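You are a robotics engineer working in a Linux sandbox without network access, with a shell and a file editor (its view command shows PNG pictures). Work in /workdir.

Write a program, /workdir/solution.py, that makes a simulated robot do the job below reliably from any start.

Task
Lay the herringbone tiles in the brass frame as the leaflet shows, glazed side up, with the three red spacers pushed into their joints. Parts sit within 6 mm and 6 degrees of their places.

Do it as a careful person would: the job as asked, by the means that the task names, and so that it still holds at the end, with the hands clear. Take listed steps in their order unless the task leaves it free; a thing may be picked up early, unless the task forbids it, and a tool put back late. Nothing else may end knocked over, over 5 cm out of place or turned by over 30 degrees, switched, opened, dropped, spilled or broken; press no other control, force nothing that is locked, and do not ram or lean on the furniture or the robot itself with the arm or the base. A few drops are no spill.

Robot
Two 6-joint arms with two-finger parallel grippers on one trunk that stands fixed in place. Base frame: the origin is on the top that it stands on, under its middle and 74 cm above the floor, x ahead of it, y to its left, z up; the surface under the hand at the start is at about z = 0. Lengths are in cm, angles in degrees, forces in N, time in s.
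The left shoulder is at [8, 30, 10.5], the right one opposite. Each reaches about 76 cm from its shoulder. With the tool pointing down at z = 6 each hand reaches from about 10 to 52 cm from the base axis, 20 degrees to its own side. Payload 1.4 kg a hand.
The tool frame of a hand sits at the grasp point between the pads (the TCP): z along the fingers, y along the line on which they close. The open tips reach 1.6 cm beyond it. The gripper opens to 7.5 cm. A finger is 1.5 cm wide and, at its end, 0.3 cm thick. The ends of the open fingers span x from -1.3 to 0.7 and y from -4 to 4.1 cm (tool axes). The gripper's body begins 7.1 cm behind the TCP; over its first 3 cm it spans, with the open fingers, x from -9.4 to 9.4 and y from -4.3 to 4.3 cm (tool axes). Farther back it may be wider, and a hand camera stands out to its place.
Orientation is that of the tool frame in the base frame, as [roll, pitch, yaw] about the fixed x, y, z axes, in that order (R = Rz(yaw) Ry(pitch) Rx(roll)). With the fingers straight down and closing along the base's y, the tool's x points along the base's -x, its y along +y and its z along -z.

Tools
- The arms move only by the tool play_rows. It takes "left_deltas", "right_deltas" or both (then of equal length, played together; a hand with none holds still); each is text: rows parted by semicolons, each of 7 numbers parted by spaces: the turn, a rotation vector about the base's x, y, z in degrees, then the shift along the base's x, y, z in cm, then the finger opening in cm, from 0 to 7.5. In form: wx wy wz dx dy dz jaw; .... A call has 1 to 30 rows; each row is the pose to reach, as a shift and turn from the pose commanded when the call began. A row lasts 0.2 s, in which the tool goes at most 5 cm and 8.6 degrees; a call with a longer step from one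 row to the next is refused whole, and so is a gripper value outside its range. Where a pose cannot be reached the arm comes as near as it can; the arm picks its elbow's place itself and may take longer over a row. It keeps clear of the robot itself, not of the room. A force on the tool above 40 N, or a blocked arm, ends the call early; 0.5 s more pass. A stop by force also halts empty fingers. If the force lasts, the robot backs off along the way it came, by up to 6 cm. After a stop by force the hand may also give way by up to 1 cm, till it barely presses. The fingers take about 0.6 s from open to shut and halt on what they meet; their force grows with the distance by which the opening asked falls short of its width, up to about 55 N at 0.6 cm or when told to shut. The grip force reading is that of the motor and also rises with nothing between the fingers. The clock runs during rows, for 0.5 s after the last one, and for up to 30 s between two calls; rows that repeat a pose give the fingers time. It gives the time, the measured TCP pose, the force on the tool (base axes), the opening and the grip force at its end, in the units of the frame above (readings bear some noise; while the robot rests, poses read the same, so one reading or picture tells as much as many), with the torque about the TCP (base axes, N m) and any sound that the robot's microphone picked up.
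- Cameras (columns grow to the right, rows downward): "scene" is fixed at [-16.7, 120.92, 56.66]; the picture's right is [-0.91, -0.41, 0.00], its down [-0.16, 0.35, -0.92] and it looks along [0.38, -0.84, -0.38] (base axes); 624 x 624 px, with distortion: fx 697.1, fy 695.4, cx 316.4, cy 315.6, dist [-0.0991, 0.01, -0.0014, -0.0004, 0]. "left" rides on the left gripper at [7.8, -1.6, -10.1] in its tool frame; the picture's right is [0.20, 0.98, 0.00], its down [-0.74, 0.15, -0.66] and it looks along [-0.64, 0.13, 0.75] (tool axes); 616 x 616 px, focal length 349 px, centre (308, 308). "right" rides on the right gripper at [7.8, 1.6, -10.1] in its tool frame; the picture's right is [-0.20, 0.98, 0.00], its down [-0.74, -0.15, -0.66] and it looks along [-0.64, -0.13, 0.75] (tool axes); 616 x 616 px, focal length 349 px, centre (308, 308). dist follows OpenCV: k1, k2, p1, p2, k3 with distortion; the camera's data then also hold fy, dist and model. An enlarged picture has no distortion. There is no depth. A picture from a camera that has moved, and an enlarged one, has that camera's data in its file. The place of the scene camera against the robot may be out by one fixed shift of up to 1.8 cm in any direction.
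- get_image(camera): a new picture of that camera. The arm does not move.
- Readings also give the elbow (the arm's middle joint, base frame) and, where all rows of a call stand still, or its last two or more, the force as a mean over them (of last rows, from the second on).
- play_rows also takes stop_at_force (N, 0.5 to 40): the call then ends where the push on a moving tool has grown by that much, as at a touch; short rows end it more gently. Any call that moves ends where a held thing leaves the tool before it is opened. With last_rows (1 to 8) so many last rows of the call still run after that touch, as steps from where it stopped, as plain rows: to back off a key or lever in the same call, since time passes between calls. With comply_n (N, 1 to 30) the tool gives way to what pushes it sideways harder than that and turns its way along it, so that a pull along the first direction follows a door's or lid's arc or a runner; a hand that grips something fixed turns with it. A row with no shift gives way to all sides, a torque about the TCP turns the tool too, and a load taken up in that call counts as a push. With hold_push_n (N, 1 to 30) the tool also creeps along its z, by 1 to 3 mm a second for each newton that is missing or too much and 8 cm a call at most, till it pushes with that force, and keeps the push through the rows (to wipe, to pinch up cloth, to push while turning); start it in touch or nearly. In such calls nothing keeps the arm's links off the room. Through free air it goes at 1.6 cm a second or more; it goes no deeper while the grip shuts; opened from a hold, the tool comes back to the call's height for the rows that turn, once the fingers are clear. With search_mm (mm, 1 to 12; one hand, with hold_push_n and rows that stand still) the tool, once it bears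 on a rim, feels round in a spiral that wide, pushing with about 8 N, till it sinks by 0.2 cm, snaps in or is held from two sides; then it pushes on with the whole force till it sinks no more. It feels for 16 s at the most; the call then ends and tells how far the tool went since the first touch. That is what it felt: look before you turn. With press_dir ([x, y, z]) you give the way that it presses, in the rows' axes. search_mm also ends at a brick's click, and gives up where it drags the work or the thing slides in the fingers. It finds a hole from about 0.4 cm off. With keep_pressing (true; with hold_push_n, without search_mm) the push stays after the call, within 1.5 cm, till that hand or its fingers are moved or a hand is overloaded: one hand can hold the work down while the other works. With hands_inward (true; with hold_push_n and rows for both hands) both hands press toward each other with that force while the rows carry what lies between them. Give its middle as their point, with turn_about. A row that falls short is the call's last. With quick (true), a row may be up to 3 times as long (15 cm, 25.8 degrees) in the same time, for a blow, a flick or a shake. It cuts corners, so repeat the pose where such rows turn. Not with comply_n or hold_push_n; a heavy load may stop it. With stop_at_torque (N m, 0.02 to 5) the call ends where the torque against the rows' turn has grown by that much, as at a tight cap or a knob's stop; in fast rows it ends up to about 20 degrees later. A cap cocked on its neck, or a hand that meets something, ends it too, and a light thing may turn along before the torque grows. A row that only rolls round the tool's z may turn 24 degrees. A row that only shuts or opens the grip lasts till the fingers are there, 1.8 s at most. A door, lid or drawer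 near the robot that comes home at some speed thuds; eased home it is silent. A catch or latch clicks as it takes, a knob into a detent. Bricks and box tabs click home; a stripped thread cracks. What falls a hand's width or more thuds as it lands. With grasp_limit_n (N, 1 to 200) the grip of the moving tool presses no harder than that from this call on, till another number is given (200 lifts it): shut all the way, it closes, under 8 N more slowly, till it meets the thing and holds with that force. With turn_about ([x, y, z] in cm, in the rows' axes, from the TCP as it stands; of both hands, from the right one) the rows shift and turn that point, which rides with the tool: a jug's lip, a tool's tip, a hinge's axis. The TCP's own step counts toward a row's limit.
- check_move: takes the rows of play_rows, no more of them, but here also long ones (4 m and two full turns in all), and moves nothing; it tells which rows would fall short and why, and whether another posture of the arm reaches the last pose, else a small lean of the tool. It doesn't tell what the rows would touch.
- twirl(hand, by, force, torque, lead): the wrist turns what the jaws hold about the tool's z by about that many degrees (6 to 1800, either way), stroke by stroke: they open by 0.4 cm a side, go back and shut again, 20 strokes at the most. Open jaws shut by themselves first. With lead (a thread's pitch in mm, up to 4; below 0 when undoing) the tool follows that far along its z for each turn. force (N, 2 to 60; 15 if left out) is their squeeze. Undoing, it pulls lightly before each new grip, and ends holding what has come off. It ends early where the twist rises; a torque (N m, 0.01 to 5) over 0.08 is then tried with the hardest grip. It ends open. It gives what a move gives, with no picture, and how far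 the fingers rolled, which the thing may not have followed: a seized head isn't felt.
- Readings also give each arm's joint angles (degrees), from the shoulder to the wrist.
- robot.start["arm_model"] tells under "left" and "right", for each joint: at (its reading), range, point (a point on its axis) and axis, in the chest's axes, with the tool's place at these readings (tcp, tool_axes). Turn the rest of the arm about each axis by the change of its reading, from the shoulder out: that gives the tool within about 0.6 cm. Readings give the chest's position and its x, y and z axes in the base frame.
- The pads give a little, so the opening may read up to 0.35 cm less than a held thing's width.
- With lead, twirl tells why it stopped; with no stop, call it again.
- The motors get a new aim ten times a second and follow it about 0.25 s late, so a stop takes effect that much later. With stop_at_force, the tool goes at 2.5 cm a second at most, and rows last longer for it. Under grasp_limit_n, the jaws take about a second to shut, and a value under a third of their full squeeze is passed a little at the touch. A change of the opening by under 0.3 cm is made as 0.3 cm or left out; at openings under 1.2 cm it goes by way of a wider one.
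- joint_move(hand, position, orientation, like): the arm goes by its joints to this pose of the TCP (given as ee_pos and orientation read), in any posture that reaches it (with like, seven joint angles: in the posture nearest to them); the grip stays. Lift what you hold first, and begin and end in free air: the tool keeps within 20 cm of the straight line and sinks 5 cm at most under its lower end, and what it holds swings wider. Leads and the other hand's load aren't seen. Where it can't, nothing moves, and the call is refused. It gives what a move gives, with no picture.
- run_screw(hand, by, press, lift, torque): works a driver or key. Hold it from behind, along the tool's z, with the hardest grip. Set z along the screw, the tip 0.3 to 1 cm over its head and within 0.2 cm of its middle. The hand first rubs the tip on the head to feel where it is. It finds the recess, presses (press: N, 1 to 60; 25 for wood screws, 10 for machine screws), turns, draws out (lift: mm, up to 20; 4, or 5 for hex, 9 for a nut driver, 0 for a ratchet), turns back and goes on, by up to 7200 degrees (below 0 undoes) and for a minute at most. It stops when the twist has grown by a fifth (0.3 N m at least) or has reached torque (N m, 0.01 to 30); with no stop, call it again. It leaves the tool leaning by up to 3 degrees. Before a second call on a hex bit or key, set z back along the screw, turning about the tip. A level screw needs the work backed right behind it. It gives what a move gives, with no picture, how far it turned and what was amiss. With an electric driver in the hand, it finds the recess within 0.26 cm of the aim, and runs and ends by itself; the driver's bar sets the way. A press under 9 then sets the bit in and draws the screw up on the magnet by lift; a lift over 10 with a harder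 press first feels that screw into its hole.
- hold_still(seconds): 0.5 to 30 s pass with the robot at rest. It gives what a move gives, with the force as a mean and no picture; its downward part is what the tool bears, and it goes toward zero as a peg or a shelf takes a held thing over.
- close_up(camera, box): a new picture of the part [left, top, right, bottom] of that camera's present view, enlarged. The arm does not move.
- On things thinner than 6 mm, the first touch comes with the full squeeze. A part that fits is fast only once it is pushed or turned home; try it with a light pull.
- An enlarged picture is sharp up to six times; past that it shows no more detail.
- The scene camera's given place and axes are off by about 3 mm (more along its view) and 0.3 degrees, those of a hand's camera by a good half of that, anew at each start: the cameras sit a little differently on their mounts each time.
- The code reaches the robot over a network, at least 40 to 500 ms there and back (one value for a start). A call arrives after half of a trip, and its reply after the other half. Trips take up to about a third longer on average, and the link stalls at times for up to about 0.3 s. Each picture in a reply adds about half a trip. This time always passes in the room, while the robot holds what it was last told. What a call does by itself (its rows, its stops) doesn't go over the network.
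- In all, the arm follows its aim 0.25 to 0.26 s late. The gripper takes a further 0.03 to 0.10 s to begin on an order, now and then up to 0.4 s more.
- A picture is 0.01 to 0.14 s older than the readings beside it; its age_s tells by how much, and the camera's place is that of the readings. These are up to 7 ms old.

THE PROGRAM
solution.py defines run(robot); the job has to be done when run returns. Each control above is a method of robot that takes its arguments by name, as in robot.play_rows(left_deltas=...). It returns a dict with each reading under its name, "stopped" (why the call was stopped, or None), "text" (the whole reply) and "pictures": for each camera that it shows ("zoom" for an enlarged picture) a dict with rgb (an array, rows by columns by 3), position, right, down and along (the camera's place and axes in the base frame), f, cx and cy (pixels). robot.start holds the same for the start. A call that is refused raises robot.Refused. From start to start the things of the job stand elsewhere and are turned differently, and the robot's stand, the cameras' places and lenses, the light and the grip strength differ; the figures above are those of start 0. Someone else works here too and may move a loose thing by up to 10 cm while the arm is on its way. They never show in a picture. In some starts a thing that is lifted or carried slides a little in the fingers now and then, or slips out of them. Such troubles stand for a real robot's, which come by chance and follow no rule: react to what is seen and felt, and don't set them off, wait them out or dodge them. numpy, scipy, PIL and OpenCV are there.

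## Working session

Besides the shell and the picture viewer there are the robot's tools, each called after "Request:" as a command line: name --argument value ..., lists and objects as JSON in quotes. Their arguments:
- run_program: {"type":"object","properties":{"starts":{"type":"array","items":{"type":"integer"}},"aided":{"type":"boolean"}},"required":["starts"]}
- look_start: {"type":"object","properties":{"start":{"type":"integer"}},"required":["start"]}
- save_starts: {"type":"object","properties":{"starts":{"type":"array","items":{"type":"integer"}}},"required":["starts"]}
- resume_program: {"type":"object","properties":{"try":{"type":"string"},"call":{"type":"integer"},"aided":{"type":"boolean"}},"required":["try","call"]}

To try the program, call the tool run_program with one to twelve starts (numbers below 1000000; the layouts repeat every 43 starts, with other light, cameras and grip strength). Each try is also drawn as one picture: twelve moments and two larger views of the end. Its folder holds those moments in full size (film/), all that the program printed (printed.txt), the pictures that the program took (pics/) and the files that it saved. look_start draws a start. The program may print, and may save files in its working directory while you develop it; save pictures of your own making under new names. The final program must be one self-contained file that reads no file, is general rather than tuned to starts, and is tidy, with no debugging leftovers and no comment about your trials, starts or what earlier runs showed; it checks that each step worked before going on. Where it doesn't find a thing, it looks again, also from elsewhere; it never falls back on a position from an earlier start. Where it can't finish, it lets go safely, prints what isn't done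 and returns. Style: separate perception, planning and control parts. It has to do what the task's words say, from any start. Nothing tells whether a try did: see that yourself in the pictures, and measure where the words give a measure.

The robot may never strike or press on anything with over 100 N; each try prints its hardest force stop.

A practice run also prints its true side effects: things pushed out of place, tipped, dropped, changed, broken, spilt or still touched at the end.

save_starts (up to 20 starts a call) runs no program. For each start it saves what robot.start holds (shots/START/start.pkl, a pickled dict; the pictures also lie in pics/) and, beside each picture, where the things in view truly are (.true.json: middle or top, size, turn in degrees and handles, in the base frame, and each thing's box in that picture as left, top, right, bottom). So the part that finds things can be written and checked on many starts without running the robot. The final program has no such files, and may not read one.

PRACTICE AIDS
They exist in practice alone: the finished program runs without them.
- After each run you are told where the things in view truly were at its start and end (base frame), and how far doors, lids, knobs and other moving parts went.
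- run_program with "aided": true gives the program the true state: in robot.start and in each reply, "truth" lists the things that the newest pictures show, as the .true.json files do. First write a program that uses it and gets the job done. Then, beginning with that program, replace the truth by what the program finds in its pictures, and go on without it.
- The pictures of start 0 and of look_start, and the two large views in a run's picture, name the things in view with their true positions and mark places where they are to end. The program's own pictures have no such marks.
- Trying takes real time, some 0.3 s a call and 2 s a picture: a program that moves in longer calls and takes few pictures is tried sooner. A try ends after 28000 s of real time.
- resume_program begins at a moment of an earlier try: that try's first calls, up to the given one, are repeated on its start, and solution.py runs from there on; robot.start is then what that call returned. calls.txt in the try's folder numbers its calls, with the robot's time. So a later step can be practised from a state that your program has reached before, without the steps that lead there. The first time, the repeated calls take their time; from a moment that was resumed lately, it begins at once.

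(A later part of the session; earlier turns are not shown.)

```bash
cd /workdir; cat src/p7_transfers.py
```

```text
# ======================================================================================
# Planning: grasps and transfers
# ======================================================================================

GRIP_DEPTH = 0.55
TILE_OPENINGS, TILE_RELEASE = (6.4, 5.8, 5.35), 5.35
SPACER_OPENINGS, SPACER_RELEASE = (3.4, 2.6), 3.2
# A spacer whose knob can't be taken is gripped anyhow, with the fingers this wide to begin with.
ROUGH_OPENING = 4.6

# A grasp is the tool's pose in the thing's axes; lean is its angle from square to the thing.
Hold = namedtuple("Hold", "side grasp lean opening cost")
# The target is the thing's pose as it is let go; final tells whether that is at its goal.
Transfer = namedtuple("Transfer", "hold target final cost")
# The arms' present angles, and what it costs to go elsewhere for a hold.
Stance = namedtuple("Stance", "angles inertia")


@lru_cache
def tile_grasps(long):
    """Grasps across a tile's width, with their leans and costs."""
    yaw, lean, offset = grid([0, 180] if long else [0, 90, 180, 270], [0, 8, 16, 24, 32, 40, -10, -22],
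                             [0, -1.5, 1.5, -2.8, 2.8] if long else [0, -0.9, 0.9]).T
    turns = hand_turn(yaw, lean)
    corners = Pose(R=turns).apply(grid(FINGER[0, 1:3], [0], [TIP]))
    places = about_z(yaw)[:, :, 0] * offset[:, None] - corners.mean(1)
    places[:, 2] = -GRIP_DEPTH - np.abs(lean) / 400 - corners[:, :, 2].min(1)
    return Pose(places, turns), lean, np.where(lean < 0, -lean / 12, (lean / 20) ** 2) + np.abs(offset) * 0.9


@lru_cache
def spacer_grasps():
    """Grasps across a spacer's knob, as low as the flange allows, with their leans and costs."""
    leans = np.array([0, 15, 30, 42, 56, 68, 78, 90, 104, -15, -30, -45, -60, -70, -80, -92, -104])
    finger = gripper_probes("left", 2 * Spacer.KNOB)[0]
    places = []
    for lean in leans:
        turn = hand_turn(0.0, lean)
        pad = turn @ [0.1, 0, TIP - (0.5 if abs(lean) < 50 else 0.35)]
        near = finger @ turn.T - pad
        places.append(UP * max(1.15, 0.55 - near[norm(near[:, :2]) < Spacer.FLANGE + 0.1, 2].min()) - pad)
    yaw, k = grid(np.arange(0, 360, 10), np.arange(len(leans))).T
    lean = leans[k.astype(int)]
    return Pose(R=about_z(yaw)) @ Pose(np.array(places)[k.astype(int)], hand_turn(0.0, lean)), lean, np.abs(lean) / 30


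def strain(room, poses):
    """A cost for tool poses that lie near the joints' ends, or have let a step down before."""
    hovers = poses.raised(HOVER)
    margin = np.minimum(room.margin(poses), room.margin(hovers))
    cost = np.maximum(16 - margin, 0) ** 2 / 80 + room.bad_record(hovers)
    return np.where(margin > LEAST_JOINT_MARGIN, cost, np.inf)


def drawn_back(tools, distance):
    """Tool poses on the way down to some; that way lies in the plane between the fingers."""
    closing = tools.R[..., 1]
    return tools.shifted(distance * unit(UP - closing * closing[..., 2:]))


def clear_holds(room, pose, grasps, leans, costs, openings, stance):
    """Those of some grasps that an arm can take on a thing at a pose."""
    tools, holds = pose @ grasps, []
    costs = costs + strain(room, tools) + np.abs(tools.R[:, 2, 1])
    if stance:
        away = np.abs(room.calibration.angles_for(tools.raised(HOVER)) - stance.angles[room.side]).max(1)
        costs = costs + np.minimum(away, 14) / 14 + (stance.inertia - 1) * (away > 14)
    left = np.flatnonzero(np.isfinite(costs) & (tools.R[:, 2, 2] < -0.55))
    for rank, opening in enumerate(openings):
        if not len(left):
            break
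        way = [drawn_back(tools[left], distance) for distance in (0, 1.0, 2.2)] + [tools[left].raised(HOVER)]
        spare = np.min([room.clearance(poses, opening) for poses in way], 0)
        holds += [Hold(room.side, grasps[k], leans[k], opening, costs[k] + 0.7 * rank + 3 * max(0.15 - room_left, 0))
                  for k, room_left in zip(left, spare) if room_left >= 0]
        left = left[spare < 0]
    return holds


def find_holds(rooms, thing, pose, stance=None):
    """The ways to take a thing that lies at a pose; given a stance, near ones cost less."""
    kind = (*tile_grasps(thing.long), TILE_OPENINGS) if isinstance(thing, Tile) else (*spacer_grasps(), SPACER_OPENINGS)
    return [hold for room in rooms.values() for hold in clear_holds(room, pose, *kind, stance)]


def rough_holds(rooms, spacer, stance):
    """Ways to take a spacer across its middle, however it lies; their lean is from the vertical."""
    yaw, lean, roll = grid(np.arange(0, 360, 15), [0, 12, 22, 30, 37, 43, -15], [0, -11, 11, -22, 22]).T
    turns = hand_turn(yaw, lean) @ about_x(roll)
    tips = Pose(R=turns).apply(grid(FINGER[0, 1:3], np.array([-0.5, 0.5]) * (ROUGH_OPENING + 2 * FINGER[0, 3]), [TIP]))
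    bottom = spacer.pose.apply(spacer.hull)[:, 2].min()
    places = spacer.middle - turns @ [0, 0, TIP - 0.8]
    places[:, 2] = max(bottom, 0) + 0.35 - np.abs(roll) / 200 - tips[:, :, 2].min(1)
    grasps, costs = spacer.pose.inverse @ Pose(places, turns), 16 + np.abs(lean) / 30 + np.abs(roll) / 5
    return [hold for room in rooms.values()
            for hold in clear_holds(room, spacer.pose, grasps, lean, costs, [ROUGH_OPENING], stance)]


def release_pose(room, thing, grasp, goal, most_drop=1.15):
    """The lowest pose of a thing above its goal at which the fingers can open, or None.

    A finger that brushes a neighbour as it opens would shove the tile aside, so it keeps well above.
    """
    drops, opening, spare = ((np.arange(0.04, most_drop, 0.04), TILE_RELEASE + 0.3, 0.18) if isinstance(thing, Tile)
                             else (np.zeros(1), SPACER_RELEASE, -0.02))
    tools = (goal @ grasp).shifted(drops[:, None] * UP)
    free = np.flatnonzero(room.clearance(tools, opening) >= spare)
    if len(free) and room.column_clearance(tools[free[0]], opening) >= -0.02:
        return goal.raised(drops[free[0]])
    return None


def direct_transfer(rooms, thing, holds, goals):
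    """The best way to take a thing straight to one of its goal's equivalent poses, or None."""
    options = []
    for side, room in rooms.items():
        own = [hold for hold in holds if hold.side == side and -32 < hold.lean < 26 and hold.opening != ROUGH_OPENING]
        for goal in goals if own else []:
            strains = strain(room, goal @ Pose.stack([hold.grasp for hold in own]))
            options += [(hold.cost + extra, hold, goal) for hold, extra in zip(own, strains) if np.isfinite(extra)]
    for cost, hold, goal in sorted(options, key=lambda option: option[0])[:60]:
        if target := release_pose(rooms[hold.side], thing, hold.grasp, goal):
            return Transfer(hold, target, True, cost)
    return None


def free_spots(world, thing):
    """Places on the bare table, and how much room there is around each."""
    spots = grid(np.arange(6, 52, 2.0), np.arange(-60, 61, 2.0), [0.5])
    room = np.min([box.distance(spots) for box in world.obstacles([thing]) + ROBOT_BOXES], 0)
    inside = np.array([cv2.pointPolygonTest(world.table, (x, y), True) for x, y, _ in spots])
    room = np.minimum(room, inside + 3)
    return spots[room > 2.8] * [1, 1, 0], room[room > 2.8]


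def footprint_room(room, thing, pose):
    """The distance from a thing at a pose to the nearest other thing, save what it lies on."""
    points = pose.apply(thing.hull)
    bottom = points[..., 2].min() + 0.15
    return np.min([box.distance(points).min(-1) for box in room.boxes if box.corners[:, 2].max() > bottom], 0)


def resting_choices(thing, hold):
    """The leans of the tool at which a held thing can be set down, with a cost for each.

    A spacer that is let go at under about 50 degrees rights itself; else it has to be laid down.
    It must not be left standing on its knob, which can't be taken then.
    """
    if isinstance(thing, Tile):
        return [(np.clip(hold.lean, -22, 43), 0.0)]
    if hold.opening == ROUGH_OPENING:
        return [(lean, abs(hold.lean - lean) / 100) for lean in {np.clip(hold.lean, -24, 38), -24, 0, 38}
                if Pose(R=hand_turn(0.0, lean) @ hold.grasp.R.T).tilt < 136]
    leans = np.clip(hold.lean, [-26, -15, 0, 0], [38, 30, 20, 8])
    choices = {lean: abs(hold.lean - lean) / 18 for lean in leans if abs(hold.lean - lean) < 53}
    lying = hold.lean - np.sign(hold.lean) * 108
    return list(choices.items()) + [(lying, 6.0)] * bool(-26 < lying < 42)


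def toppled(spacer, pose):
    """The pose in which a spacer comes to rest when it is let go on the table."""
    points, down = spacer.hull - Spacer.MIDDLE, unit(-pose.R[2] - [0.05, 0, 0])
    for _ in range(200):
        lowest = points[np.argmax(points @ down)]
        down = unit(down - 0.01 * unit(lowest - (lowest @ down) * down))
    down = pose.R @ down
    return set_down(spacer, pose.p * [1, 1, 0], rotation(unit(np.cross(down, -UP)) * angle_between(down, -UP)) @ pose.R)


def onward_cost(rooms, thing, pose, goals):
    """What it will take to bring a thing to its goal, once it is let go at a pose."""
    holds = find_holds(rooms, thing, pose if isinstance(thing, Tile) else toppled(thing, pose))
    direct = direct_transfer(rooms, thing, holds, goals)
    return min(direct.cost if direct else np.inf, 14 + min([hold.cost for hold in holds], default=16))


def staging_options(world, rooms, thing, holds, goals):
    """Holds and poses for setting a thing down on the table, each with a first guess of its cost."""
    spots, space = free_spots(world, thing)
    reach = {side: norm(spots[:, :2] - shoulder(side)[:2]) for side in SIGN}
    stretch = {side: norm(goals[0].p[:2] - shoulder(side)[:2]) for side in SIGN}
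    onward = np.min([np.maximum(np.abs(reach[side] - 31) - 7, 0) ** 2 / 30 + np.maximum(stretch[side] - 44, 0) ** 2 / 25
                     for side in SIGN], 0)
    onward = onward + np.maximum((7.5 if isinstance(thing, Tile) and thing.long else 6.0) - space, 0) * 0.6
    options = []
    for side, room in rooms.items() if len(spots) else []:
        kinds = {}
        for hold in sorted((hold for hold in holds if hold.side == side), key=lambda hold: -hold.cost):
            kinds[hold.lean, hold.opening == ROUGH_OPENING] = hold
        near = np.argsort(onward + np.maximum(reach[side] - 44, 0) / 4 + np.maximum(24 - reach[side], 0) / 4)[:120]
        k, turn = grid(near, np.arange(-90, 91, 30)).T
        k = k.astype(int)
        yaw = heading(spots[k] - shoulder(side)) + turn
        for hold in kinds.values():
            for lean, extra in resting_choices(thing, hold):
                poses = set_down(thing, spots[k], hand_turn(yaw, lean) @ hold.grasp.R.T)
                cost = hold.cost + extra + onward[k] + strain(room, poses @ hold.grasp) + np.abs(turn) / 200
                best = [i for each in np.unique(turn) for i in np.argsort(np.where(turn == each, cost, np.inf))[:25]]
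                options += [(cost[i], hold, poses[i]) for i in best if np.isfinite(cost[i])]
    return sorted(options, key=lambda option: option[0])


def staged_transfer(world, rooms, thing, holds, goals):
    """The best way to set a thing down where it can be taken up better, or None."""
    tile, tried = isinstance(thing, Tile), []
    best = Transfer(None, None, False, np.inf)
    for cost, hold, pose in staging_options(world, rooms, thing, holds, goals)[:1500]:
        if len(tried) > 11 or cost + 6 > best.cost:
            break
        room, opening = rooms[hold.side], TILE_OPENINGS[0] if tile else max(hold.opening, SPACER_OPENINGS[0])
        if (any(norm(pose.p - old.p) < 9 and np.abs(pose.R - old.R).max() < 0.35 for old in tried)
                or footprint_room(room, thing, pose) < (1.2 if tile else 1.8)
                or room.column_clearance(pose @ hold.grasp, opening) < 0):
            continue
        tried.append(pose)
        cost += 4 + onward_cost(rooms, thing, pose, goals)
        best = min(best, Transfer(hold, pose, False, cost), key=lambda transfer: transfer.cost)
    return best if tried else None


def set_down(thing, spots, turns):
    """Poses of a thing that just touch the table at some spots."""
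    lowest = Pose(R=turns).apply(thing.hull)[..., 2].min(-1)
    return Pose(spots + UP * (0.05 - lowest)[..., None], turns)


def plan_transfer(world, rooms, thing, stance, goals, final=True):
    """The next move of a thing on the way to its goal, or only to a handy place; None if there is none."""
    holds = find_holds(rooms, thing, thing.pose, stance)
    direct = direct_transfer(rooms, thing, holds, goals) if final else None
    if direct and direct.cost < 6.5:
        return direct
    if isinstance(thing, Spacer):
        holds += rough_holds(rooms, thing, stance)
    staged = staged_transfer(world, rooms, thing, holds, goals)
    return min(filter(None, (direct, staged)), key=lambda transfer: transfer.cost, default=None)


def present_hold(side, thing, opening):
    """The hold on a thing whose pose is given in the tool's axes."""
    grasp = thing.pose.inverse
    return Hold(side, grasp, np.degrees(np.arctan2(-grasp.R[2, 0], -grasp.R[2, 2])), opening, 0.0)


# ======================================================================================
# Planning: sliding a tile under the fingertips, and fitting parts into their gaps
# ======================================================================================

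# A tile is slid with the fingertips on its face, raked with them behind its edge, or towed between them.
SLIDE_OPENING, RAKE_OPENING, TOW_OPENING = 2.0, 3.2, 6.6
RAKE_SLACK, TIP_LEVEL = 0.45, 0.3 - TILE_THICK
# Touch is the tool's pose in the tile's axes; the target is where the tile ends if it goes with the tool.
Slide = namedtuple("Slide", "side touch opening target cost")


def standing(spots, turns, opening):
    """Tool poses that have the lowest part of the fingertips at some spots."""
    tips = Pose(R=turns).apply(grid(FINGER[0, 1:3], np.array([-0.5, 0.5]) * (opening + 2 * FINGER[0, 3]), [TIP]))
    bearing = tips[:, :, 2:] < tips[:, :, 2:].min(1, keepdims=True) + 0.01
    return Pose(spots - (tips * bearing).sum(1) / bearing.sum(1), turns)


def presses(tile, outward):
    """Tool poses with the fingertips on a tile's face, and their costs.

    Like rakes and tows they are in the tile's axes, in which outward is the heading away from the arm.
    Rolled on its side the hand can lean farther and so reach farther, but only one finger bears.
    """
    spots = grid([0, -2, 2, -3.3, 3.3, -4, 4] if tile.long else [0, -0.9, 0.9, -1.5, 1.5], [0, -0.9, 0.9, -1.5, 1.5], [0])
    attitudes = np.vstack([grid([0, -25, 25, -60, 60, -90, 90], [0, 14, 26, 36], [0]),
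                           grid([0, -25, 25], [44, 50, 55], [-90, 90])])
    k, j = grid(range(len(spots)), range(len(attitudes))).astype(int).T
    turn, lean, roll = attitudes[j].T
    margin = (tile.half - np.abs(spots[k]))[:, :2].min(1)
    cost = norm(spots[k]) / 2 + np.abs(turn) / 100 + lean / 30 + np.abs(roll) / 30 + 4 * (margin < 1.2)
    return standing(spots[k], hand_turn(outward + turn, lean) @ about_z(roll), SLIDE_OPENING), cost


def rakes(tile, outward, course, aside):
    """Tool poses with the fingertips behind a tile that is to go on a course, and their costs.

    The tile keeps its course best where the fingers stand side by side across it.
    To turn it, only one finger pushes, aside of its middle.
    """
    way = about_z(course)[:, 0]
    turn, lean = grid(np.arange(-108, 109, 12), [0, 14, 26, 33, 37, 40, 43, -15]).T
    turns = hand_turn(outward + turn, lean)
    along = aside + np.sign(aside) * np.abs(turns[:, 0, 1]) * RAKE_OPENING / 2
    tools = standing(UP * TIP_LEVEL + np.outer(along, [1, 0, 0]), turns, RAKE_OPENING)
    fingers = tools.apply(gripper_probes("left", RAKE_OPENING)[0][:96])
    backs = -np.arange(2.0, 9.0, 0.15)[:, None] * way
    free = tile.boxes(Pose())[0].distance(fingers[:, None] + backs[:, None]).min(-1) > RAKE_SLACK
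    cost = 1 + np.abs(turn) / 100 + np.abs(lean) / 30 + 6 * (turns[:, :, 1] @ way) ** 2
    return tools.shifted(backs[free.argmax(1)]), cost


def tows(tile):
    """Tool poses for pinching a tile across its width, even askew and at its very end, and their costs."""
    yaw, skew, lean, inset = grid(np.arange(0, 360, 180 if tile.long else 90), [0, -6, 6, -12, 12, -18, 18],
                                  [14, 26, 33, 37, 40, 43], [2.0, 1.3, 0.7]).T
    offset = tile.half[0] - inset - tile.half[1] * np.tan(np.radians(np.abs(skew)))
    spots = UP * TIP_LEVEL - about_z(yaw)[:, :, 0] * offset[:, None]
    return standing(spots, hand_turn(yaw + skew, lean), TOW_OPENING), np.abs(skew) / 12 + lean / 30 + 1 / inset


def plan_slide(rooms, tile, targets, costs, opening=SLIDE_OPENING, aside=0.0):
    """The best way to bring a tile to one of some poses along the table, with the fingers at an opening."""
    def clear(room, tools):
        return room.clearance(tools.raised(0.15 if opening == SLIDE_OPENING else 0.35), opening) > 0

    @lru_cache
    def beginnings(side, course):
        outward = heading(-tile.pose.local(shoulder(side)))
        touch, cost = (presses(tile, outward) if opening == SLIDE_OPENING else
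                       rakes(tile, outward, course, aside) if opening == RAKE_OPENING else tows(tile))
        cost = cost + strain(rooms[side], tile.pose @ touch)
        usable = np.flatnonzero(np.isfinite(cost))
        usable = usable[clear(rooms[side], tile.pose @ touch[usable])] if len(usable) else usable
        return touch[usable], cost[usable]

    best = Slide(None, None, opening, None, np.inf)
    for j, (side, room) in itertools.product(np.argsort(costs), rooms.items()):
        if costs[j] > best.cost:
            break
        touch, cost = beginnings(side, round(heading(tile.pose.local(targets[j].p))) * (opening == RAKE_OPENING))
        cost = cost + costs[j] + strain(room, targets[j] @ touch)
        for k in np.argsort(cost)[:30]:
            if cost[k] >= best.cost:
                break
            start, end = tile.pose @ touch[k], targets[j] @ touch[k]
            way = [start.nudged(share * start.step_to(end)) for share in np.linspace(0, 1, 9)]
            if clear(room, Pose.stack(way + [start.raised(height) for height in (1, 2.5, HOVER)])).all():
                best = Slide(side, touch[k], opening, targets[j], cost[k])
    return best if best.side else None


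def shoved(tile, shifts, aside):
    """The poses that a tile passes through as it is pushed by each of some shifts, aside of its middle."""
    poses, steps, gyration = tile.pose.shifted(0 * shifts), 8, 3.7
    for _ in range(steps):
        lever = poses.R[:, :, 0] * aside
        turn = np.cross(lever, shifts / steps) * UP / (gyration ** 2 + aside ** 2)
        poses = Pose(poses.p + shifts / steps - np.cross(turn, lever), rotation(np.degrees(turn)) @ poses.R)
        yield poses


def drawback(room, tile, poses, dead_ends):
    """How awkward a tile is to take at some poses.

    It may be too far or too near, far and broadside, hemmed in, or where it couldn't be taken before.
    """
    costs = []
    for side in SIGN:
        out = (poses.p - shoulder(side))[..., :2]
        broadside = np.maximum(np.abs(wrap(poses.yaw - heading(out), 180)) - 25, 0) * tile.long
        costs.append(np.maximum(np.abs(norm(out) - 31) - 10, 0) + np.clip(norm(out) - 46, 0, 10) * broadside / 70)
    return (np.min(costs, 0) + 2 * np.maximum(2.5 - footprint_room(room, tile, poses), 0)
            + sum(2 * np.exp(-norm(poses.p - end.p) / 3 - np.abs(wrap(poses.yaw - end.yaw, 180)) / 30) for end in dead_ends))


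def plan_fetch(rooms, tile, dead_ends):
    """A slide that makes a tile easier to take, or None."""
    room, slides = rooms["left"], []
    straight, turning = grid(np.arange(0, 360, 15), [2.5, 4, 6, 8, 11]), grid([75, 90, 105, 255, 270, 285], [2.5, 4.5])
    kinds = [(straight, TOW_OPENING, 0, 0), (straight, RAKE_OPENING, 0, 0), (straight, SLIDE_OPENING, 0, 12)]
    kinds += [(turning, RAKE_OPENING, aside, 0) for aside in (3.3, -3.3) if tile.long]
    for moves, opening, aside, doubt in kinds:
        shifts = about_z(tile.pose.yaw + moves[:, 0])[:, :, 0] * moves[:, 1:]
        way = list(shoved(tile, shifts, aside))
        passing = np.min([footprint_room(room, tile, poses) for poses in way], 0)
        gain = drawback(room, tile, tile.pose, dead_ends) - drawback(room, tile, way[-1], dead_ends)
        useful = (passing > min(footprint_room(room, tile, tile.pose) - 0.05, 0.4)) & (gain > 0.8)
        costs = moves[:, 1] / 10 - gain + doubt
        slides.append(plan_slide(rooms, tile, tile.pose.shifted(shifts[useful]), costs[useful], opening, aside))
    return min(filter(None, slides), key=lambda slide: slide.cost, default=None)


def centred(pose, points, boxes):
    """The pose near a given one at which some points keep farthest from the boxes all round."""
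    def moved(step):
        return pose.nudged(np.array([step[0], step[1], 0, 0, 0, step[2]]))

    def misfit(step):
        placed = moved(step).apply(points)
        return np.concatenate([np.exp(-box.distance(placed) / 0.24) for box in near] + [step * [1.0, 1.0, 0.12]])

    near = [box for box in boxes if box.distance(pose.apply(points)).min() < 1]
    return moved(least_squares(misfit, np.zeros(3), bounds=([-0.3, -0.3, -3], [0.3, 0.3, 3]), diff_step=1e-3).x)


class Panel:
    """The pattern in the frame: the parts' places, and which parts lie in them."""
    SHIFT, TURN = 0.5, 5.2

    def __init__(self, world):
        self.world = world
        self.put_off = Counter()

    def nominal(self, place):
        return self.world.frame.pose @ cell_pose(place.row, place.column, LAID_TOP, place.yaw)

    @staticmethod
    def outline(place):
        """The points of a part that have to pass between its neighbours."""
        if isinstance(place, Junction):
            return np.vstack([grid([0], [-0.9, -0.6, 0.6, 0.9], [-0.4]), grid([0.6, 0.9], [0], [-0.4])])
        return Tile(place.colour, place.long, None).edges().points[1::3] * [1, 1, 0] - UP * 0.6

    def goal(self, place):
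        """A part's pose, set midway between its neighbours as they lie."""
        laid = {tile.slot: tile for tile in self.world.tiles if tile.slot}
        boxes = [box for slot in SLOTS if slot != place
                 for box in (laid.get(slot) or Tile(slot.colour, slot.long, self.nominal(slot))).boxes()]
        return centred(self.nominal(place), self.outline(place), boxes + self.world.frame.boxes()[:4])

    def goals(self, place):
        """The poses that a part's symmetry makes equal to its goal."""
        period = 360 if isinstance(place, Junction) else 180 if place.long else 90
        goal = self.goal(place)
        return [goal @ Pose(R=about_z(yaw)) for yaw in np.arange(0.0, 360, period)]

    def goal_like(self, place, pose):
        """The one of a place's equal goals that is turned most like a pose."""
        return min(self.goals(place), key=lambda goal: norm(goal.step_to(pose)[3:]))

    def offset(self, thing, place):
        """The step from a place to a part, in the place's axes."""
        nominal = self.nominal(place)
        return Pose().step_to(nominal.inverse @ (thing.aligned(nominal) if isinstance(thing, Tile) else thing.pose))

    def near(self, thing, place, shift, turn):
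        if isinstance(thing, Tile) != isinstance(place, Slot) or (isinstance(thing, Tile) and not thing.like(place)):
            return False
        offset = self.offset(thing, place)
        return norm(offset[:2]) < shift and abs(offset[5]) < turn

    def take_stock(self):
        """Notes for each part the place in which it lies."""
        for tile in self.world.tiles:
            lies_flat = tile.flat and abs(tile.pose.p[2] - LAID_TOP) < 0.3
            tile.slot = next((slot for slot in SLOTS if lies_flat and self.near(tile, slot, self.SHIFT, self.TURN)), None)
        for spacer in self.world.spacers:
            stands = spacer.measured and spacer.pose.tilt < 8 and spacer.pose.p[2] < LAID_TOP + 0.35
            spacer.junction = next((junction for junction in JUNCTIONS
                                    if stands and self.near(spacer, junction, self.SHIFT, self.TURN)), None)

    def empty(self, places):
        """The empty ones of some places in the leaflet's order, save that those put off come later."""
        taken = [tile.slot for tile in self.world.tiles] + [spacer.junction for spacer in self.world.spacers]
        return sorted((place for place in places if place not in taken),
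                      key=lambda place: (isinstance(place, Junction), self.put_off[place] // 3))

    def crooked(self, tile):
        """Whether a laid tile takes up so much of a joint that its neighbour may not fit."""
        step = Pose().step_to(self.goal(tile.slot).inverse @ tile.aligned(self.nominal(tile.slot)))
        return (np.abs(step[:2]) + np.radians(abs(step[5])) * tile.half[1::-1]).max() > 0.27

    def hindrances(self, place):
        """The laid tiles that leave a place too little room, and would not once set straight."""
        points = self.goal(place).apply(self.outline(place))
        least, gains = 0.085 if isinstance(place, Junction) else 0.15, {}
        for tile in self.world.tiles:
            gap = tile.boxes()[0].distance(points).min()
            if tile.slot and gap < least:
                gains[tile] = tile.boxes(self.goal(tile.slot))[0].distance(points).min() - gap
        return [tile for tile in sorted(gains, key=gains.get, reverse=True) if gains[tile] > 0.05]

    def over_frame(self, thing):
        local = self.world.frame.pose.local(thing.pose.apply(thing.hull))
        return np.abs(local[:, :2]).max(1).min() < RIM_OUTER + 0.6
```

```bash
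cd /workdir; cat src/p8_control.py src/p9_hands.py
```

```text
# ======================================================================================
# Control
# ======================================================================================

class Setback(Exception):
    """A step that didn't work out; the job looks again and plans anew."""


def call(robot, control, **arguments):
    try:
        return getattr(robot, control)(**arguments)
    except robot.Refused as refusal:
        raise Setback(f"{control} was refused ({refusal})") from refusal


class Arm:
    """One arm. Poses given to it are true ones; it steers by the difference from its readings.

    The soft joints trail the command. That lag is made up for only as far as friction explains
    it, so that an arm that has met something doesn't wind up against it.
    """
    ROW_SHIFT, ROW_TURN, MOST_ROWS = 3.6, 7.0, 24
    FRICTION_SHIFT, FRICTION_TURN = 0.6, 1.0
    # How much each joint gives to a torque, in relation to the first.
    COMPLIANCE = np.array([1, 1, 1, 2.5, 7, 7])

    def __init__(self, robot, side, world):
        self.robot, self.side, self.world = robot, side, world
        self.optics = Optics(side)
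        self.jaw, self.held, self.hold, self.parked = WIDE_OPEN, None, None, False
        self.residual, self.way_back = np.zeros(6), None
        self.read(robot.start)
        self.command = self.reading

    def read(self, reply):
        turn = Rotation.from_euler("xyz", reply[f"{self.side}_orientation"], degrees=True).as_matrix()
        self.reading = Pose(reply[f"{self.side}_ee_pos"], turn)
        self.q = joint_angles(self.side, self.reading)
        self.gap = reply[f"{self.side}_finger_gap"]
        self.force = np.array(reply[f"{self.side}_wrist_force"])

    @property
    def calibration(self):
        return self.world.belief.calibration[self.side]

    @property
    def tool(self):
        """The true pose of the tool, as the readings and the last picture tell it."""
        return self.calibration.true_pose(self.q).nudged(self.residual)

    def seen_at(self, tool):
        self.residual = self.calibration.true_pose(self.q).step_to(tool)

    @property
    def lag(self):
        return self.reading.step_to(self.command)

    @property
    def softness(self):
        """How much more the hand gives to a push from below here than at a middling reach."""
        return max(norm((self.reading.p - shoulder(self.side))[:2]) / 34, 1) ** 2

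    @property
    def give(self):
        """The step that the tool makes when a force from straight below lifts it by 1 cm."""
        moved = tool_pose(self.side, self.q + 0.1 * np.eye(6))
        levers = moved.apply([UP * TIP])[:, 0, 2] - self.reading.apply(UP * TIP)[2]
        step = (self.COMPLIANCE * levers) @ [self.reading.step_to(moved[joint]) for joint in range(6)]
        return step / step[2]

    @property
    def windup(self):
        """The part of the lag that doesn't come from pressing straight down."""
        return self.lag - self.give * self.lag[2]

    @property
    def friction_lag(self):
        lag = self.lag.reshape(2, 3)
        most = np.array([self.FRICTION_SHIFT, self.FRICTION_TURN])
        return (unit(lag) * np.minimum(norm(lag), most)[:, None]).ravel()

    def play(self, commands, jaw=None, **options):
        """Plays a row for each commanded pose; it is a setback if the robot stops early."""
        self.jaw, self.parked = self.jaw if jaw is None else jaw, False
        steps = [self.command.step_to(command) for command in commands]
        rows = "; ".join(" ".join(f"{value:.3f}" for value in (*step[3:], *step[:3], self.jaw)) for step in steps)
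        reply = call(self.robot, "play_rows", **{f"{self.side}_deltas": rows}, **options)
        self.read(reply)
        stopped = reply["stopped"] or next((key for key in reply if "out of reach" in key), None)
        self.command = self.reading if stopped else commands[-1]
        if stopped:
            raise Setback(f"the {self.side} arm stopped ({stopped})")

    def follow(self, way, jaw=None, pace=1.0):
        """Goes along joint readings through free air, setting off and arriving gently."""
        way = np.vstack([joint_angles(self.side, self.command), way])
        poses = tool_pose(self.side, way)
        lengths = [max(norm(step[:3]) / self.ROW_SHIFT, norm(step[3:]) / self.ROW_TURN, 1e-6)
                   for step in (poses[k].step_to(poses[k + 1]) for k in range(len(way) - 1))]
        marks = np.r_[0, np.cumsum(lengths)] / pace
        speeds = np.ones(int(np.ceil(marks[-1] + 1.0)))
        speeds[[0, -1]] = 0.5
        times = np.cumsum(speeds) / speeds.sum() * marks[-1]
        postures = np.stack([np.interp(times, marks, joint) for joint in way.T], 1)
        for part in np.array_split(postures, -(-len(postures) // self.MOST_ROWS)):
            self.play(list(tool_pose(self.side, part)), jaw)
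            if norm(self.lag[:3]) > 2.5:
                raise Setback(f"the {self.side} arm is held up on its way")
        self.command = self.reading.nudged(self.friction_lag)

    def reading_for(self, target):
        return tool_pose(self.side, self.calibration.angles_for(target.nudged(-self.residual)))

    def ramp(self, step, count, jaw=None):
        """Moves the command by a step in some rows, and waits a row for the tool."""
        shares = np.r_[np.linspace(0, 1, min(int(count) + 1, self.MOST_ROWS) + 1)[1:], 1]
        self.play([self.command.nudged(share * step) for share in shares], jaw)

    def glide(self, target, jaw=None, pace=1.0):
        """Goes straight to a pose."""
        step = self.command.step_to(self.reading_for(target).nudged(self.friction_lag))
        self.ramp(step, max(norm(step[:3]) / 1.5, norm(step[3:]) / 5) / pace, jaw)

    def error(self, target):
        """How far the fingertips are from where a pose has them, and the turn that is missing."""
        step = self.tool.step_to(target)
        return target.apply(UP * TIP) - self.tool.apply(UP * TIP), step[3:]

    def settle(self, target, tolerance=0.05, tries=4):
        """Works against the joints' friction till the tool is at a pose."""
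        for _ in range(tries):
            shift, turn = self.error(target)
            if norm(shift) < tolerance and norm(turn) < 8 * tolerance:
                break
            self.glide(target)

    def set_jaw(self, jaw, **options):
        self.play([self.command], jaw, **options)

    def push(self, step):
        """Moves the command slowly by a step, whatever the tool does."""
        self.ramp(step, max(norm(step[:3]) / 0.6, norm(step[3:]) / 3))

    def ease_off(self):
        """Takes back the part of the command that only presses on something."""
        if norm(self.lag[:3]) > 0.45:
            self.push(-self.lag * (1 - 0.2 / norm(self.lag[:3])))


class Rig:
    """The robot as a whole: moves that keep clear of things, and pictures that go into the map."""
    TRAVEL_OPENING = 2.0

    def __init__(self, robot, world):
        self.robot, self.world = robot, world
        self.arms = {side: Arm(robot, side, world) for side in SIGN}
        self.aim = None

    @property
    def angles(self):
        return {side: arm.q for side, arm in self.arms.items()}

    def room(self, side, without=()):
        return Room(side, self.world, without)

    def rooms(self, without=()):
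        return {side: self.room(side, without) for side in SIGN}

    def travel(self, arm, target, jaw=None):
        """Takes an arm to a pose in free air, with the other one out of the way."""
        self.aim = (arm.side, target)
        self.park(self.arms[OTHER[arm.side]])
        self.move(arm, target, jaw)

    def hover(self, arm, pose, opening):
        """Takes an arm over a pose, with the fingers wide open for a good view if there is room."""
        spare = self.room(arm.side).clearance(pose.shifted(UP * np.array([[HOVER], [HOVER - 1.5]])), WIDE_OPEN)
        self.travel(arm, pose.raised(HOVER), WIDE_OPEN if spare.min() > 0.8 else opening)

    def way_to(self, arm, target, other_angles=None):
        load = np.vstack([box.corners for box in arm.held.boxes()]) if arm.held else None
        room = Room(arm.side, self.world, other_angles=other_angles)
        return room.route(arm.q, target, round(arm.gap, 1) if arm.held else self.TRAVEL_OPENING, load)

    def move(self, arm, target, jaw=None):
        """Goes to a pose with the fingers close together; where there is no way, it backs out."""
        way = self.way_to(arm, target, self.angles[OTHER[arm.side]])
        back, arm.way_back = arm.way_back, None
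        if arm.jaw > self.TRAVEL_OPENING:
            arm.set_jaw(self.TRAVEL_OPENING)
        if way is None:
            if back is not None and not arm.held:
                arm.follow(back)
            raise Setback(f"no clear way for the {arm.side} arm")
        arm.way_back = np.vstack([way[::-1], arm.q])
        if np.abs(way[-1] - arm.q).max() > 12:
            arm.residual = np.zeros(6)
        arm.follow(way, pace=0.75 if arm.held else 1.0)
        if jaw is not None:
            arm.set_jaw(jaw)

    def park(self, arm):
        if not arm.parked:
            self.move(arm, arm.calibration.true_pose(park_angles(arm.side)))
            arm.parked = True

    def picture(self, arm):
        data = call(self.robot, "get_image", camera=arm.side)["pictures"][arm.side]
        return Picture(data, arm.optics, self.angles, arm.gap)

    def enlarged(self, arm, camera, point, half):
        """An enlarged picture of the surroundings, half cm each way, of a point."""
        centre, depth = camera.project(point)
        size = 2 * camera.centre.mean()
        reach = np.clip(half * camera.f / depth, size / 12, size / 3)
        centre = np.clip(centre, reach, size - reach)
        box = [int(value) for value in (*(centre - reach), *(centre + reach))]
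        data = call(self.robot, "close_up", camera=arm.side, box=box)["pictures"]["zoom"]
        return Picture(data, arm.optics, self.angles, arm.gap)

    def look(self, arm, picture=None):
        """Takes a picture into the map; gives its view and the things seen in it."""
        view, seen = self.world.digest(picture or self.picture(arm), arm.held)
        arm.seen_at(view.tool)
        return view, seen

# ======================================================================================
# Control: taking, setting down and pushing things
# ======================================================================================

class Hands:
    """The handling steps; each checks its outcome and raises a Setback if it has failed."""
    # In a slide the command lies this far under the fingertips, and moves this far between looks.
    SLIDE_PRESS, SLIDE_STEP = 0.85, 2.0
    FULL_GRIP, TOWING_GRIP, LIGHT_GRIP = 200, 15, 8
    # A tile drops between fingers that are barely open, which keeps it from drifting sideways.
    GUIDING = TILE_WIDTH + 0.18
    # Where to feel for the joint, about the spot at which the pictures have it.
    PECKS = [(0, 0), (0.14, 0.14), (-0.14, -0.14), (0.14, -0.14), (-0.14, 0.14),
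             (0.28, 0), (-0.28, 0), (0, 0.28), (0, -0.28)]

    def __init__(self, rig):
        self.rig, self.world = rig, rig.world

    def inspect(self, arm, thing):
        """Measures a resting thing from where the arm is; tells whether it showed well enough."""
        view, seen = self.rig.look(arm)
        if isinstance(thing, Tile) or thing not in seen:
            return thing in seen
        enlarged = self.rig.enlarged(arm, view.camera, thing.middle, 2.9)
        return self.world.measure_spacer(thing, view_of(enlarged, view.tool))

    def withdraw(self, arm, height=HOVER):
        """Goes straight up, or as far as the joints allow."""
        room = self.rig.room(arm.side)
        rise = next((rise for rise in (height, height * 0.7) if room.margin(arm.tool.raised(rise)) > 1), height * 0.4)
        arm.glide(arm.tool.raised(rise))

    def pick(self, arm, thing, hold):
        """Takes a thing from the hover above it."""
        tile, rough = isinstance(thing, Tile), hold.opening == ROUGH_OPENING
        above = 1.3 if tile else 2.6 if rough else 1.9
        arm.glide(drawn_back(thing.pose @ hold.grasp, above + 0.1), hold.opening)
        if tile and hold.opening < TILE_OPENINGS[0]:
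            self.rig.look(arm)
        grasp = thing.pose @ hold.grasp
        arm.settle(drawn_back(grasp, above), 0.1, tries=2)
        arm.glide(grasp, pace=0.5)
        note("pick: first", arm.error(grasp), arm.force)  #DEV
        if arm.error(grasp)[0][2] > -0.8:
            arm.settle(grasp, 0.08)
        note("pick: down", arm.error(grasp), arm.force)  #DEV
        shift = arm.error(grasp)[0]
        if norm(shift[:2]) > 0.3 or shift[2] < -0.25:
            self.world.disturb(thing)
            raise Setback(f"the fingers met something on their way down to the {thing}")
        arm.set_jaw(0.0, grasp_limit_n=self.LIGHT_GRIP if rough else self.FULL_GRIP)
        note("pick: shut", arm.error(grasp), arm.gap)  #DEV
        if not self.fits(arm.gap, thing, hold):
            arm.set_jaw(hold.opening)
            self.world.disturb(thing)
            raise Setback(f"the fingers didn't close on the {thing}")
        self.world.take_off(thing)
        thing.pose = arm.tool.inverse @ thing.pose
        arm.held, arm.hold = thing, hold
        arm.glide(arm.tool.raised(0.8), pace=0.4)
        self.check_grip(arm)
        self.withdraw(arm, HOVER - 0.8)
        self.check_grip(arm)

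    @staticmethod
    def fits(gap, thing, hold):
        """Whether the opening of the shut fingers is that of a good grip on a thing."""
        if hold.opening == ROUGH_OPENING:
            return 0.9 < gap < 3.4
        width = TILE_WIDTH if isinstance(thing, Tile) else 2 * Spacer.KNOB
        return width - 0.42 < gap < width + 0.15

    def check_grip(self, arm):
        if not self.fits(arm.gap, arm.held, arm.hold):
            raise Setback(f"the {arm.held} has slipped in the fingers")

    def look_holding(self, arm):
        """Measures the held thing and the surroundings; tells whether the thing showed."""
        self.check_grip(arm)
        picture, thing = self.rig.picture(arm), arm.held
        if isinstance(thing, Tile):
            measured = measure_held_tile(picture, thing)
        else:
            measured = measure_held_spacer(self.rig.enlarged(arm, picture.camera(Pose()), thing.middle, 2.6), thing)
        self.rig.look(arm, picture)
        note("held", measured, thing.pose.p, rotation_vector(thing.pose.R @ DOWN), "residual", arm.residual)  #DEV
        return measured

    def let_go(self, arm, *openings):
        arm.ease_off()
        thing = arm.held
        arm.held, thing.pose = None, arm.tool @ thing.pose
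        self.world.put_on(thing)
        for opening in openings:
            arm.set_jaw(opening)
        arm.glide(arm.tool.raised(1.0), pace=0.5)
        self.withdraw(arm, HOVER - 1.0)

    def abandon(self, arm):
        """Opens the fingers after the held thing has got away from them."""
        self.world.lose(arm.held, arm.tool.p)
        arm.held = None
        arm.set_jaw(TILE_RELEASE)

    def carry(self, arm, target):
        self.rig.travel(arm, (target @ arm.held.pose.inverse).raised(HOVER))
        self.check_grip(arm)

    def set_aside(self, arm, target):
        """Sets the held thing down on the table."""
        thing, tile = arm.held, isinstance(arm.held, Tile)
        self.carry(arm, target)
        self.look_holding(arm)
        room = self.rig.room(arm.side)
        if not tile:
            target = set_down(thing, target.p * [1, 1, 0], arm.tool.R @ thing.pose.R)
        tool = target @ thing.pose.inverse
        opening = TILE_OPENINGS[1] if tile else max(arm.hold.opening, SPACER_OPENINGS[0])
        spare = room.clearance(Pose.stack([tool]), opening)[0]
        if footprint_room(room, thing, target) < 0.6 or room.margin(tool) < 1 or spare < -0.6:
            raise Setback(f"there is no room for the {thing} at the chosen place")
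        tool = tool.raised(max(-spare - 0.1, 0))
        arm.glide(tool.raised(0.8))
        arm.glide(tool, pace=0.4)
        self.check_grip(arm)
        self.let_go(arm, opening)

    def lower_and_leave(self, arm):
        """Sets the held thing down on whatever lies under it."""
        points = (arm.tool @ arm.held.pose).apply(arm.held.hull)
        arm.glide(arm.tool.raised(0.1 - (points[:, 2] - self.world.ground(points)).min()), pace=0.5)
        self.let_go(arm, arm.gap + 1.0)

    def slide(self, arm, tile, touch, goal, fine):
        """Slides a tile under the fingertips, from the hover above it; goal gives its aim.

        The soft arm winds up by about a centimetre before the tile follows, so a fine slide goes
        by sight. A coarse one also goes on where the view is too flat to make the tile out.
        """
        def missing():
            return tile.aligned(goal()).step_to(goal()) * [1, 1, 0, 0, 0, 1]

        def followed():
            return tile in self.rig.look(arm)[1] or (not fine and tile in self.world.things)

        tolerance = 0.07 if fine else 0.8
        arm.glide((tile.pose @ touch).raised(0.9), SLIDE_OPENING)
        if not followed():
            raise Setback(f"the {tile} doesn't show under the fingers")
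        arm.settle((tile.pose @ touch).raised(0.5), 0.15, tries=2)
        arm.glide(tile.pose @ touch, pace=0.5)
        press = self.SLIDE_PRESS * arm.softness
        for _ in range(3):
            if arm.lag[2] > 0.2 - press:
                arm.push(arm.give * max(-press - arm.lag[2], -0.7 * press))
        note("slide: down", arm.error(tile.pose @ touch), arm.lag[:3], arm.force)  #DEV
        slack, first_touch = np.r_[unit(missing()[:3]) * 0.4, 0, 0, 0], (tile.pose.inverse @ arm.tool).p
        for _ in range(12):
            step, grip = missing(), arm.tool.inverse @ tile.pose
            note("slide", step, arm.windup[:2], arm.lag[2], arm.force, tile.pose.p, grip.inverse.p - touch.p)  #DEV
            arrived = norm(step[:2]) < tolerance and abs(step[5]) < 13 * tolerance
            if arrived or norm(arm.windup[:2]) > 1.4 + press or norm(grip.inverse.p - first_touch) > 1.3:
                break
            press = self.SLIDE_PRESS * arm.softness
            move = arm.tool.step_to(tile.pose.nudged(step * min(self.SLIDE_STEP / norm(step[:2]), 1)) @ grip.inverse)
            arm.push(move + slack + arm.give * np.clip(-press - arm.lag[2], -0.4, 0.3))
            slack = 0
            tile.pose = tile.pose.nudged(tile.pose.step_to(arm.tool @ grip) * [1, 1, 0, 0, 0, 1])
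            self.world.disturb(tile)
            if not followed():
                break
        arm.push(-0.8 * arm.windup)
        arm.ease_off()
        self.withdraw(arm)
        self.world.disturb(tile)

    def drag(self, arm, tile, touch, opening, shift):
        """Rakes or tows a tile along the table, from the hover above it."""
        slack = RAKE_SLACK if opening == RAKE_OPENING else 0.0
        arm.glide((tile.pose @ touch).raised(1.6), opening)
        self.rig.look(arm)
        start = tile.pose @ touch
        arm.settle(start.raised(1.3), 0.15, tries=2)
        arm.glide(start, pace=0.5)
        arm.settle(start, 0.15, tries=2)
        note("drag: down", arm.error(start), arm.lag[:3], arm.force)  #DEV
        self.world.disturb(tile)
        if arm.error(start)[0][2] < -0.4:
            raise Setback(f"the fingers don't get down beside the {tile}")
        if opening == TOW_OPENING:
            arm.set_jaw(0.0, grasp_limit_n=self.TOWING_GRIP)
            note("drag: shut", arm.gap)  #DEV
        try:
            for share in np.linspace(0, 1, int(norm(shift) / 3) + 2)[1:]:
                if arm.gap < 2 or norm(arm.lag[:3]) > 1.5:
                    break
                arm.glide(start.shifted(shift * share), pace=0.5)
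                note("drag", arm.error(start.shifted(shift * share)), arm.lag[:3], arm.force, arm.gap)  #DEV
            arm.ease_off()
        finally:
            arm.set_jaw(opening)
        moved = unit(shift) * max((arm.tool.p - start.p) @ unit(shift) - slack, 0)
        tile.pose = tile.pose.shifted(moved)
        self.world.disturb(tile, doubt=(0.7, 20.0))
        arm.glide(start.shifted(moved).raised(0.4))
        self.withdraw(arm)

    def lay(self, arm, target, goal):
        """Lowers the held tile into its place; goal gives that place as the map has it."""
        tile = arm.held
        self.carry(arm, target)

        def aim():
            """The tool's pose for letting go, and the height of the tile's face at that."""
            if not self.look_holding(arm):
                raise Setback(f"the {tile} doesn't show between the fingers")
            room = self.rig.room(arm.side)
            release = release_pose(room, tile, tile.pose.inverse, goal(), most_drop=1.6)
            if release is None or room.margin(release @ tile.pose.inverse) < 1:
                raise Setback(f"the {tile} can't be laid as it is held")
            return release @ tile.pose.inverse, release.p[2]

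        def align(level, tolerance):
            """Brings the tile over its place at a level; tells whether it got down that far."""
            for _ in range(4):
                tool, release = aim()
                pose = tool.raised(max(level - release, 0))
                shift, turn = arm.error(pose)
                note("lay: align", round(level, 2), shift, turn, arm.lag[:3])  #DEV
                if shift[2] < -0.3 and arm.lag[2] < -0.55:
                    return False
                if norm(shift[:2]) < tolerance and abs(turn[2]) < 8 * tolerance and abs(shift[2]) < 0.15:
                    break
                arm.settle(pose, tolerance / 2, tries=3)
            return True

        over, inside = LAID_TOP + TILE_THICK + 0.35, LAID_TOP + 0.25
        for _ in range(2):
            tool, release = aim()
            arm.glide(tool.raised(max(over - release, 0)))
            align(over, 0.09)
            arm.glide(arm.tool.raised(max(inside, release) - (arm.tool @ tile.pose).p[2]), pace=0.3)
            if align(inside, 0.08):
                break
            self.withdraw(arm, 2.5)
        else:
            raise Setback(f"the {tile} doesn't go down into its place")
        if release < inside:
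            arm.glide(arm.tool.raised(release - inside), pace=0.3)
        self.let_go(arm, self.GUIDING, TILE_RELEASE)

    def insert(self, arm, target, goal):
        """Feels the held spacer's blades into their joint and pushes them home."""
        spacer, above = arm.held, Spacer.BLADE + 0.25
        self.carry(arm, target)

        def aim(offset=(0, 0)):
            if not (self.look_holding(arm) and spacer.turn_known):
                raise Setback("the spacer doesn't show between the fingers")
            tool = goal() @ Pose([*offset, 0]) @ spacer.pose.inverse
            room = self.rig.room(arm.side)
            if room.margin(tool) < 1 or room.clearance(Pose.stack([tool]), SPACER_RELEASE)[0] < -0.2:
                raise Setback("the spacer can't be put in as it is held")
            return tool

        tool = aim()
        arm.glide(tool.raised(above + 0.8))
        for offset in self.PECKS:
            arm.glide(tool.raised(above), pace=0.5)
            for _ in range(4):
                tool = aim(offset)
                shift, turn = arm.error(tool.raised(above))
                note("insert: above", offset, shift, turn)  #DEV
                arm.settle(tool.raised(above), 0.04)
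                if norm(shift[:2]) < 0.1 and norm(turn) < 1.5:
                    break
            for height in (0.6, 0.25, -0.3):
                arm.glide(tool.raised(height), pace=0.3)
                note("insert: down", height, arm.error(tool), arm.force, arm.lag[:3])  #DEV
            if arm.error(tool)[0][2] > -0.5:
                break
            arm.ease_off()
        else:
            raise Setback("the spacer doesn't find its joint")
        self.press_home(arm, tool)
        if self.look_holding(arm) and (arm.tool @ spacer.pose).p[2] > LAID_TOP + 0.3:
            raise Setback("the spacer doesn't go all the way into its joint")
        self.let_go(arm, SPACER_RELEASE)

    @staticmethod
    def press_home(arm, tool):
        """Presses straight down firmly, and harder while the tool stays above a pose."""
        for _ in range(9):
            arm.push(arm.tool.step_to(tool) * [0.6, 0.6, 0, 0.3, 0.3, 0] - 0.5 * arm.give)
            note("insert: press", arm.error(tool), arm.force, arm.lag[:3])  #DEV
            seated = arm.error(tool)[0][2] > -0.12
            if -arm.lag[2] > (1.7 if seated else 4.0) or arm.force[2] > 26:
                break
        arm.ease_off()
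```

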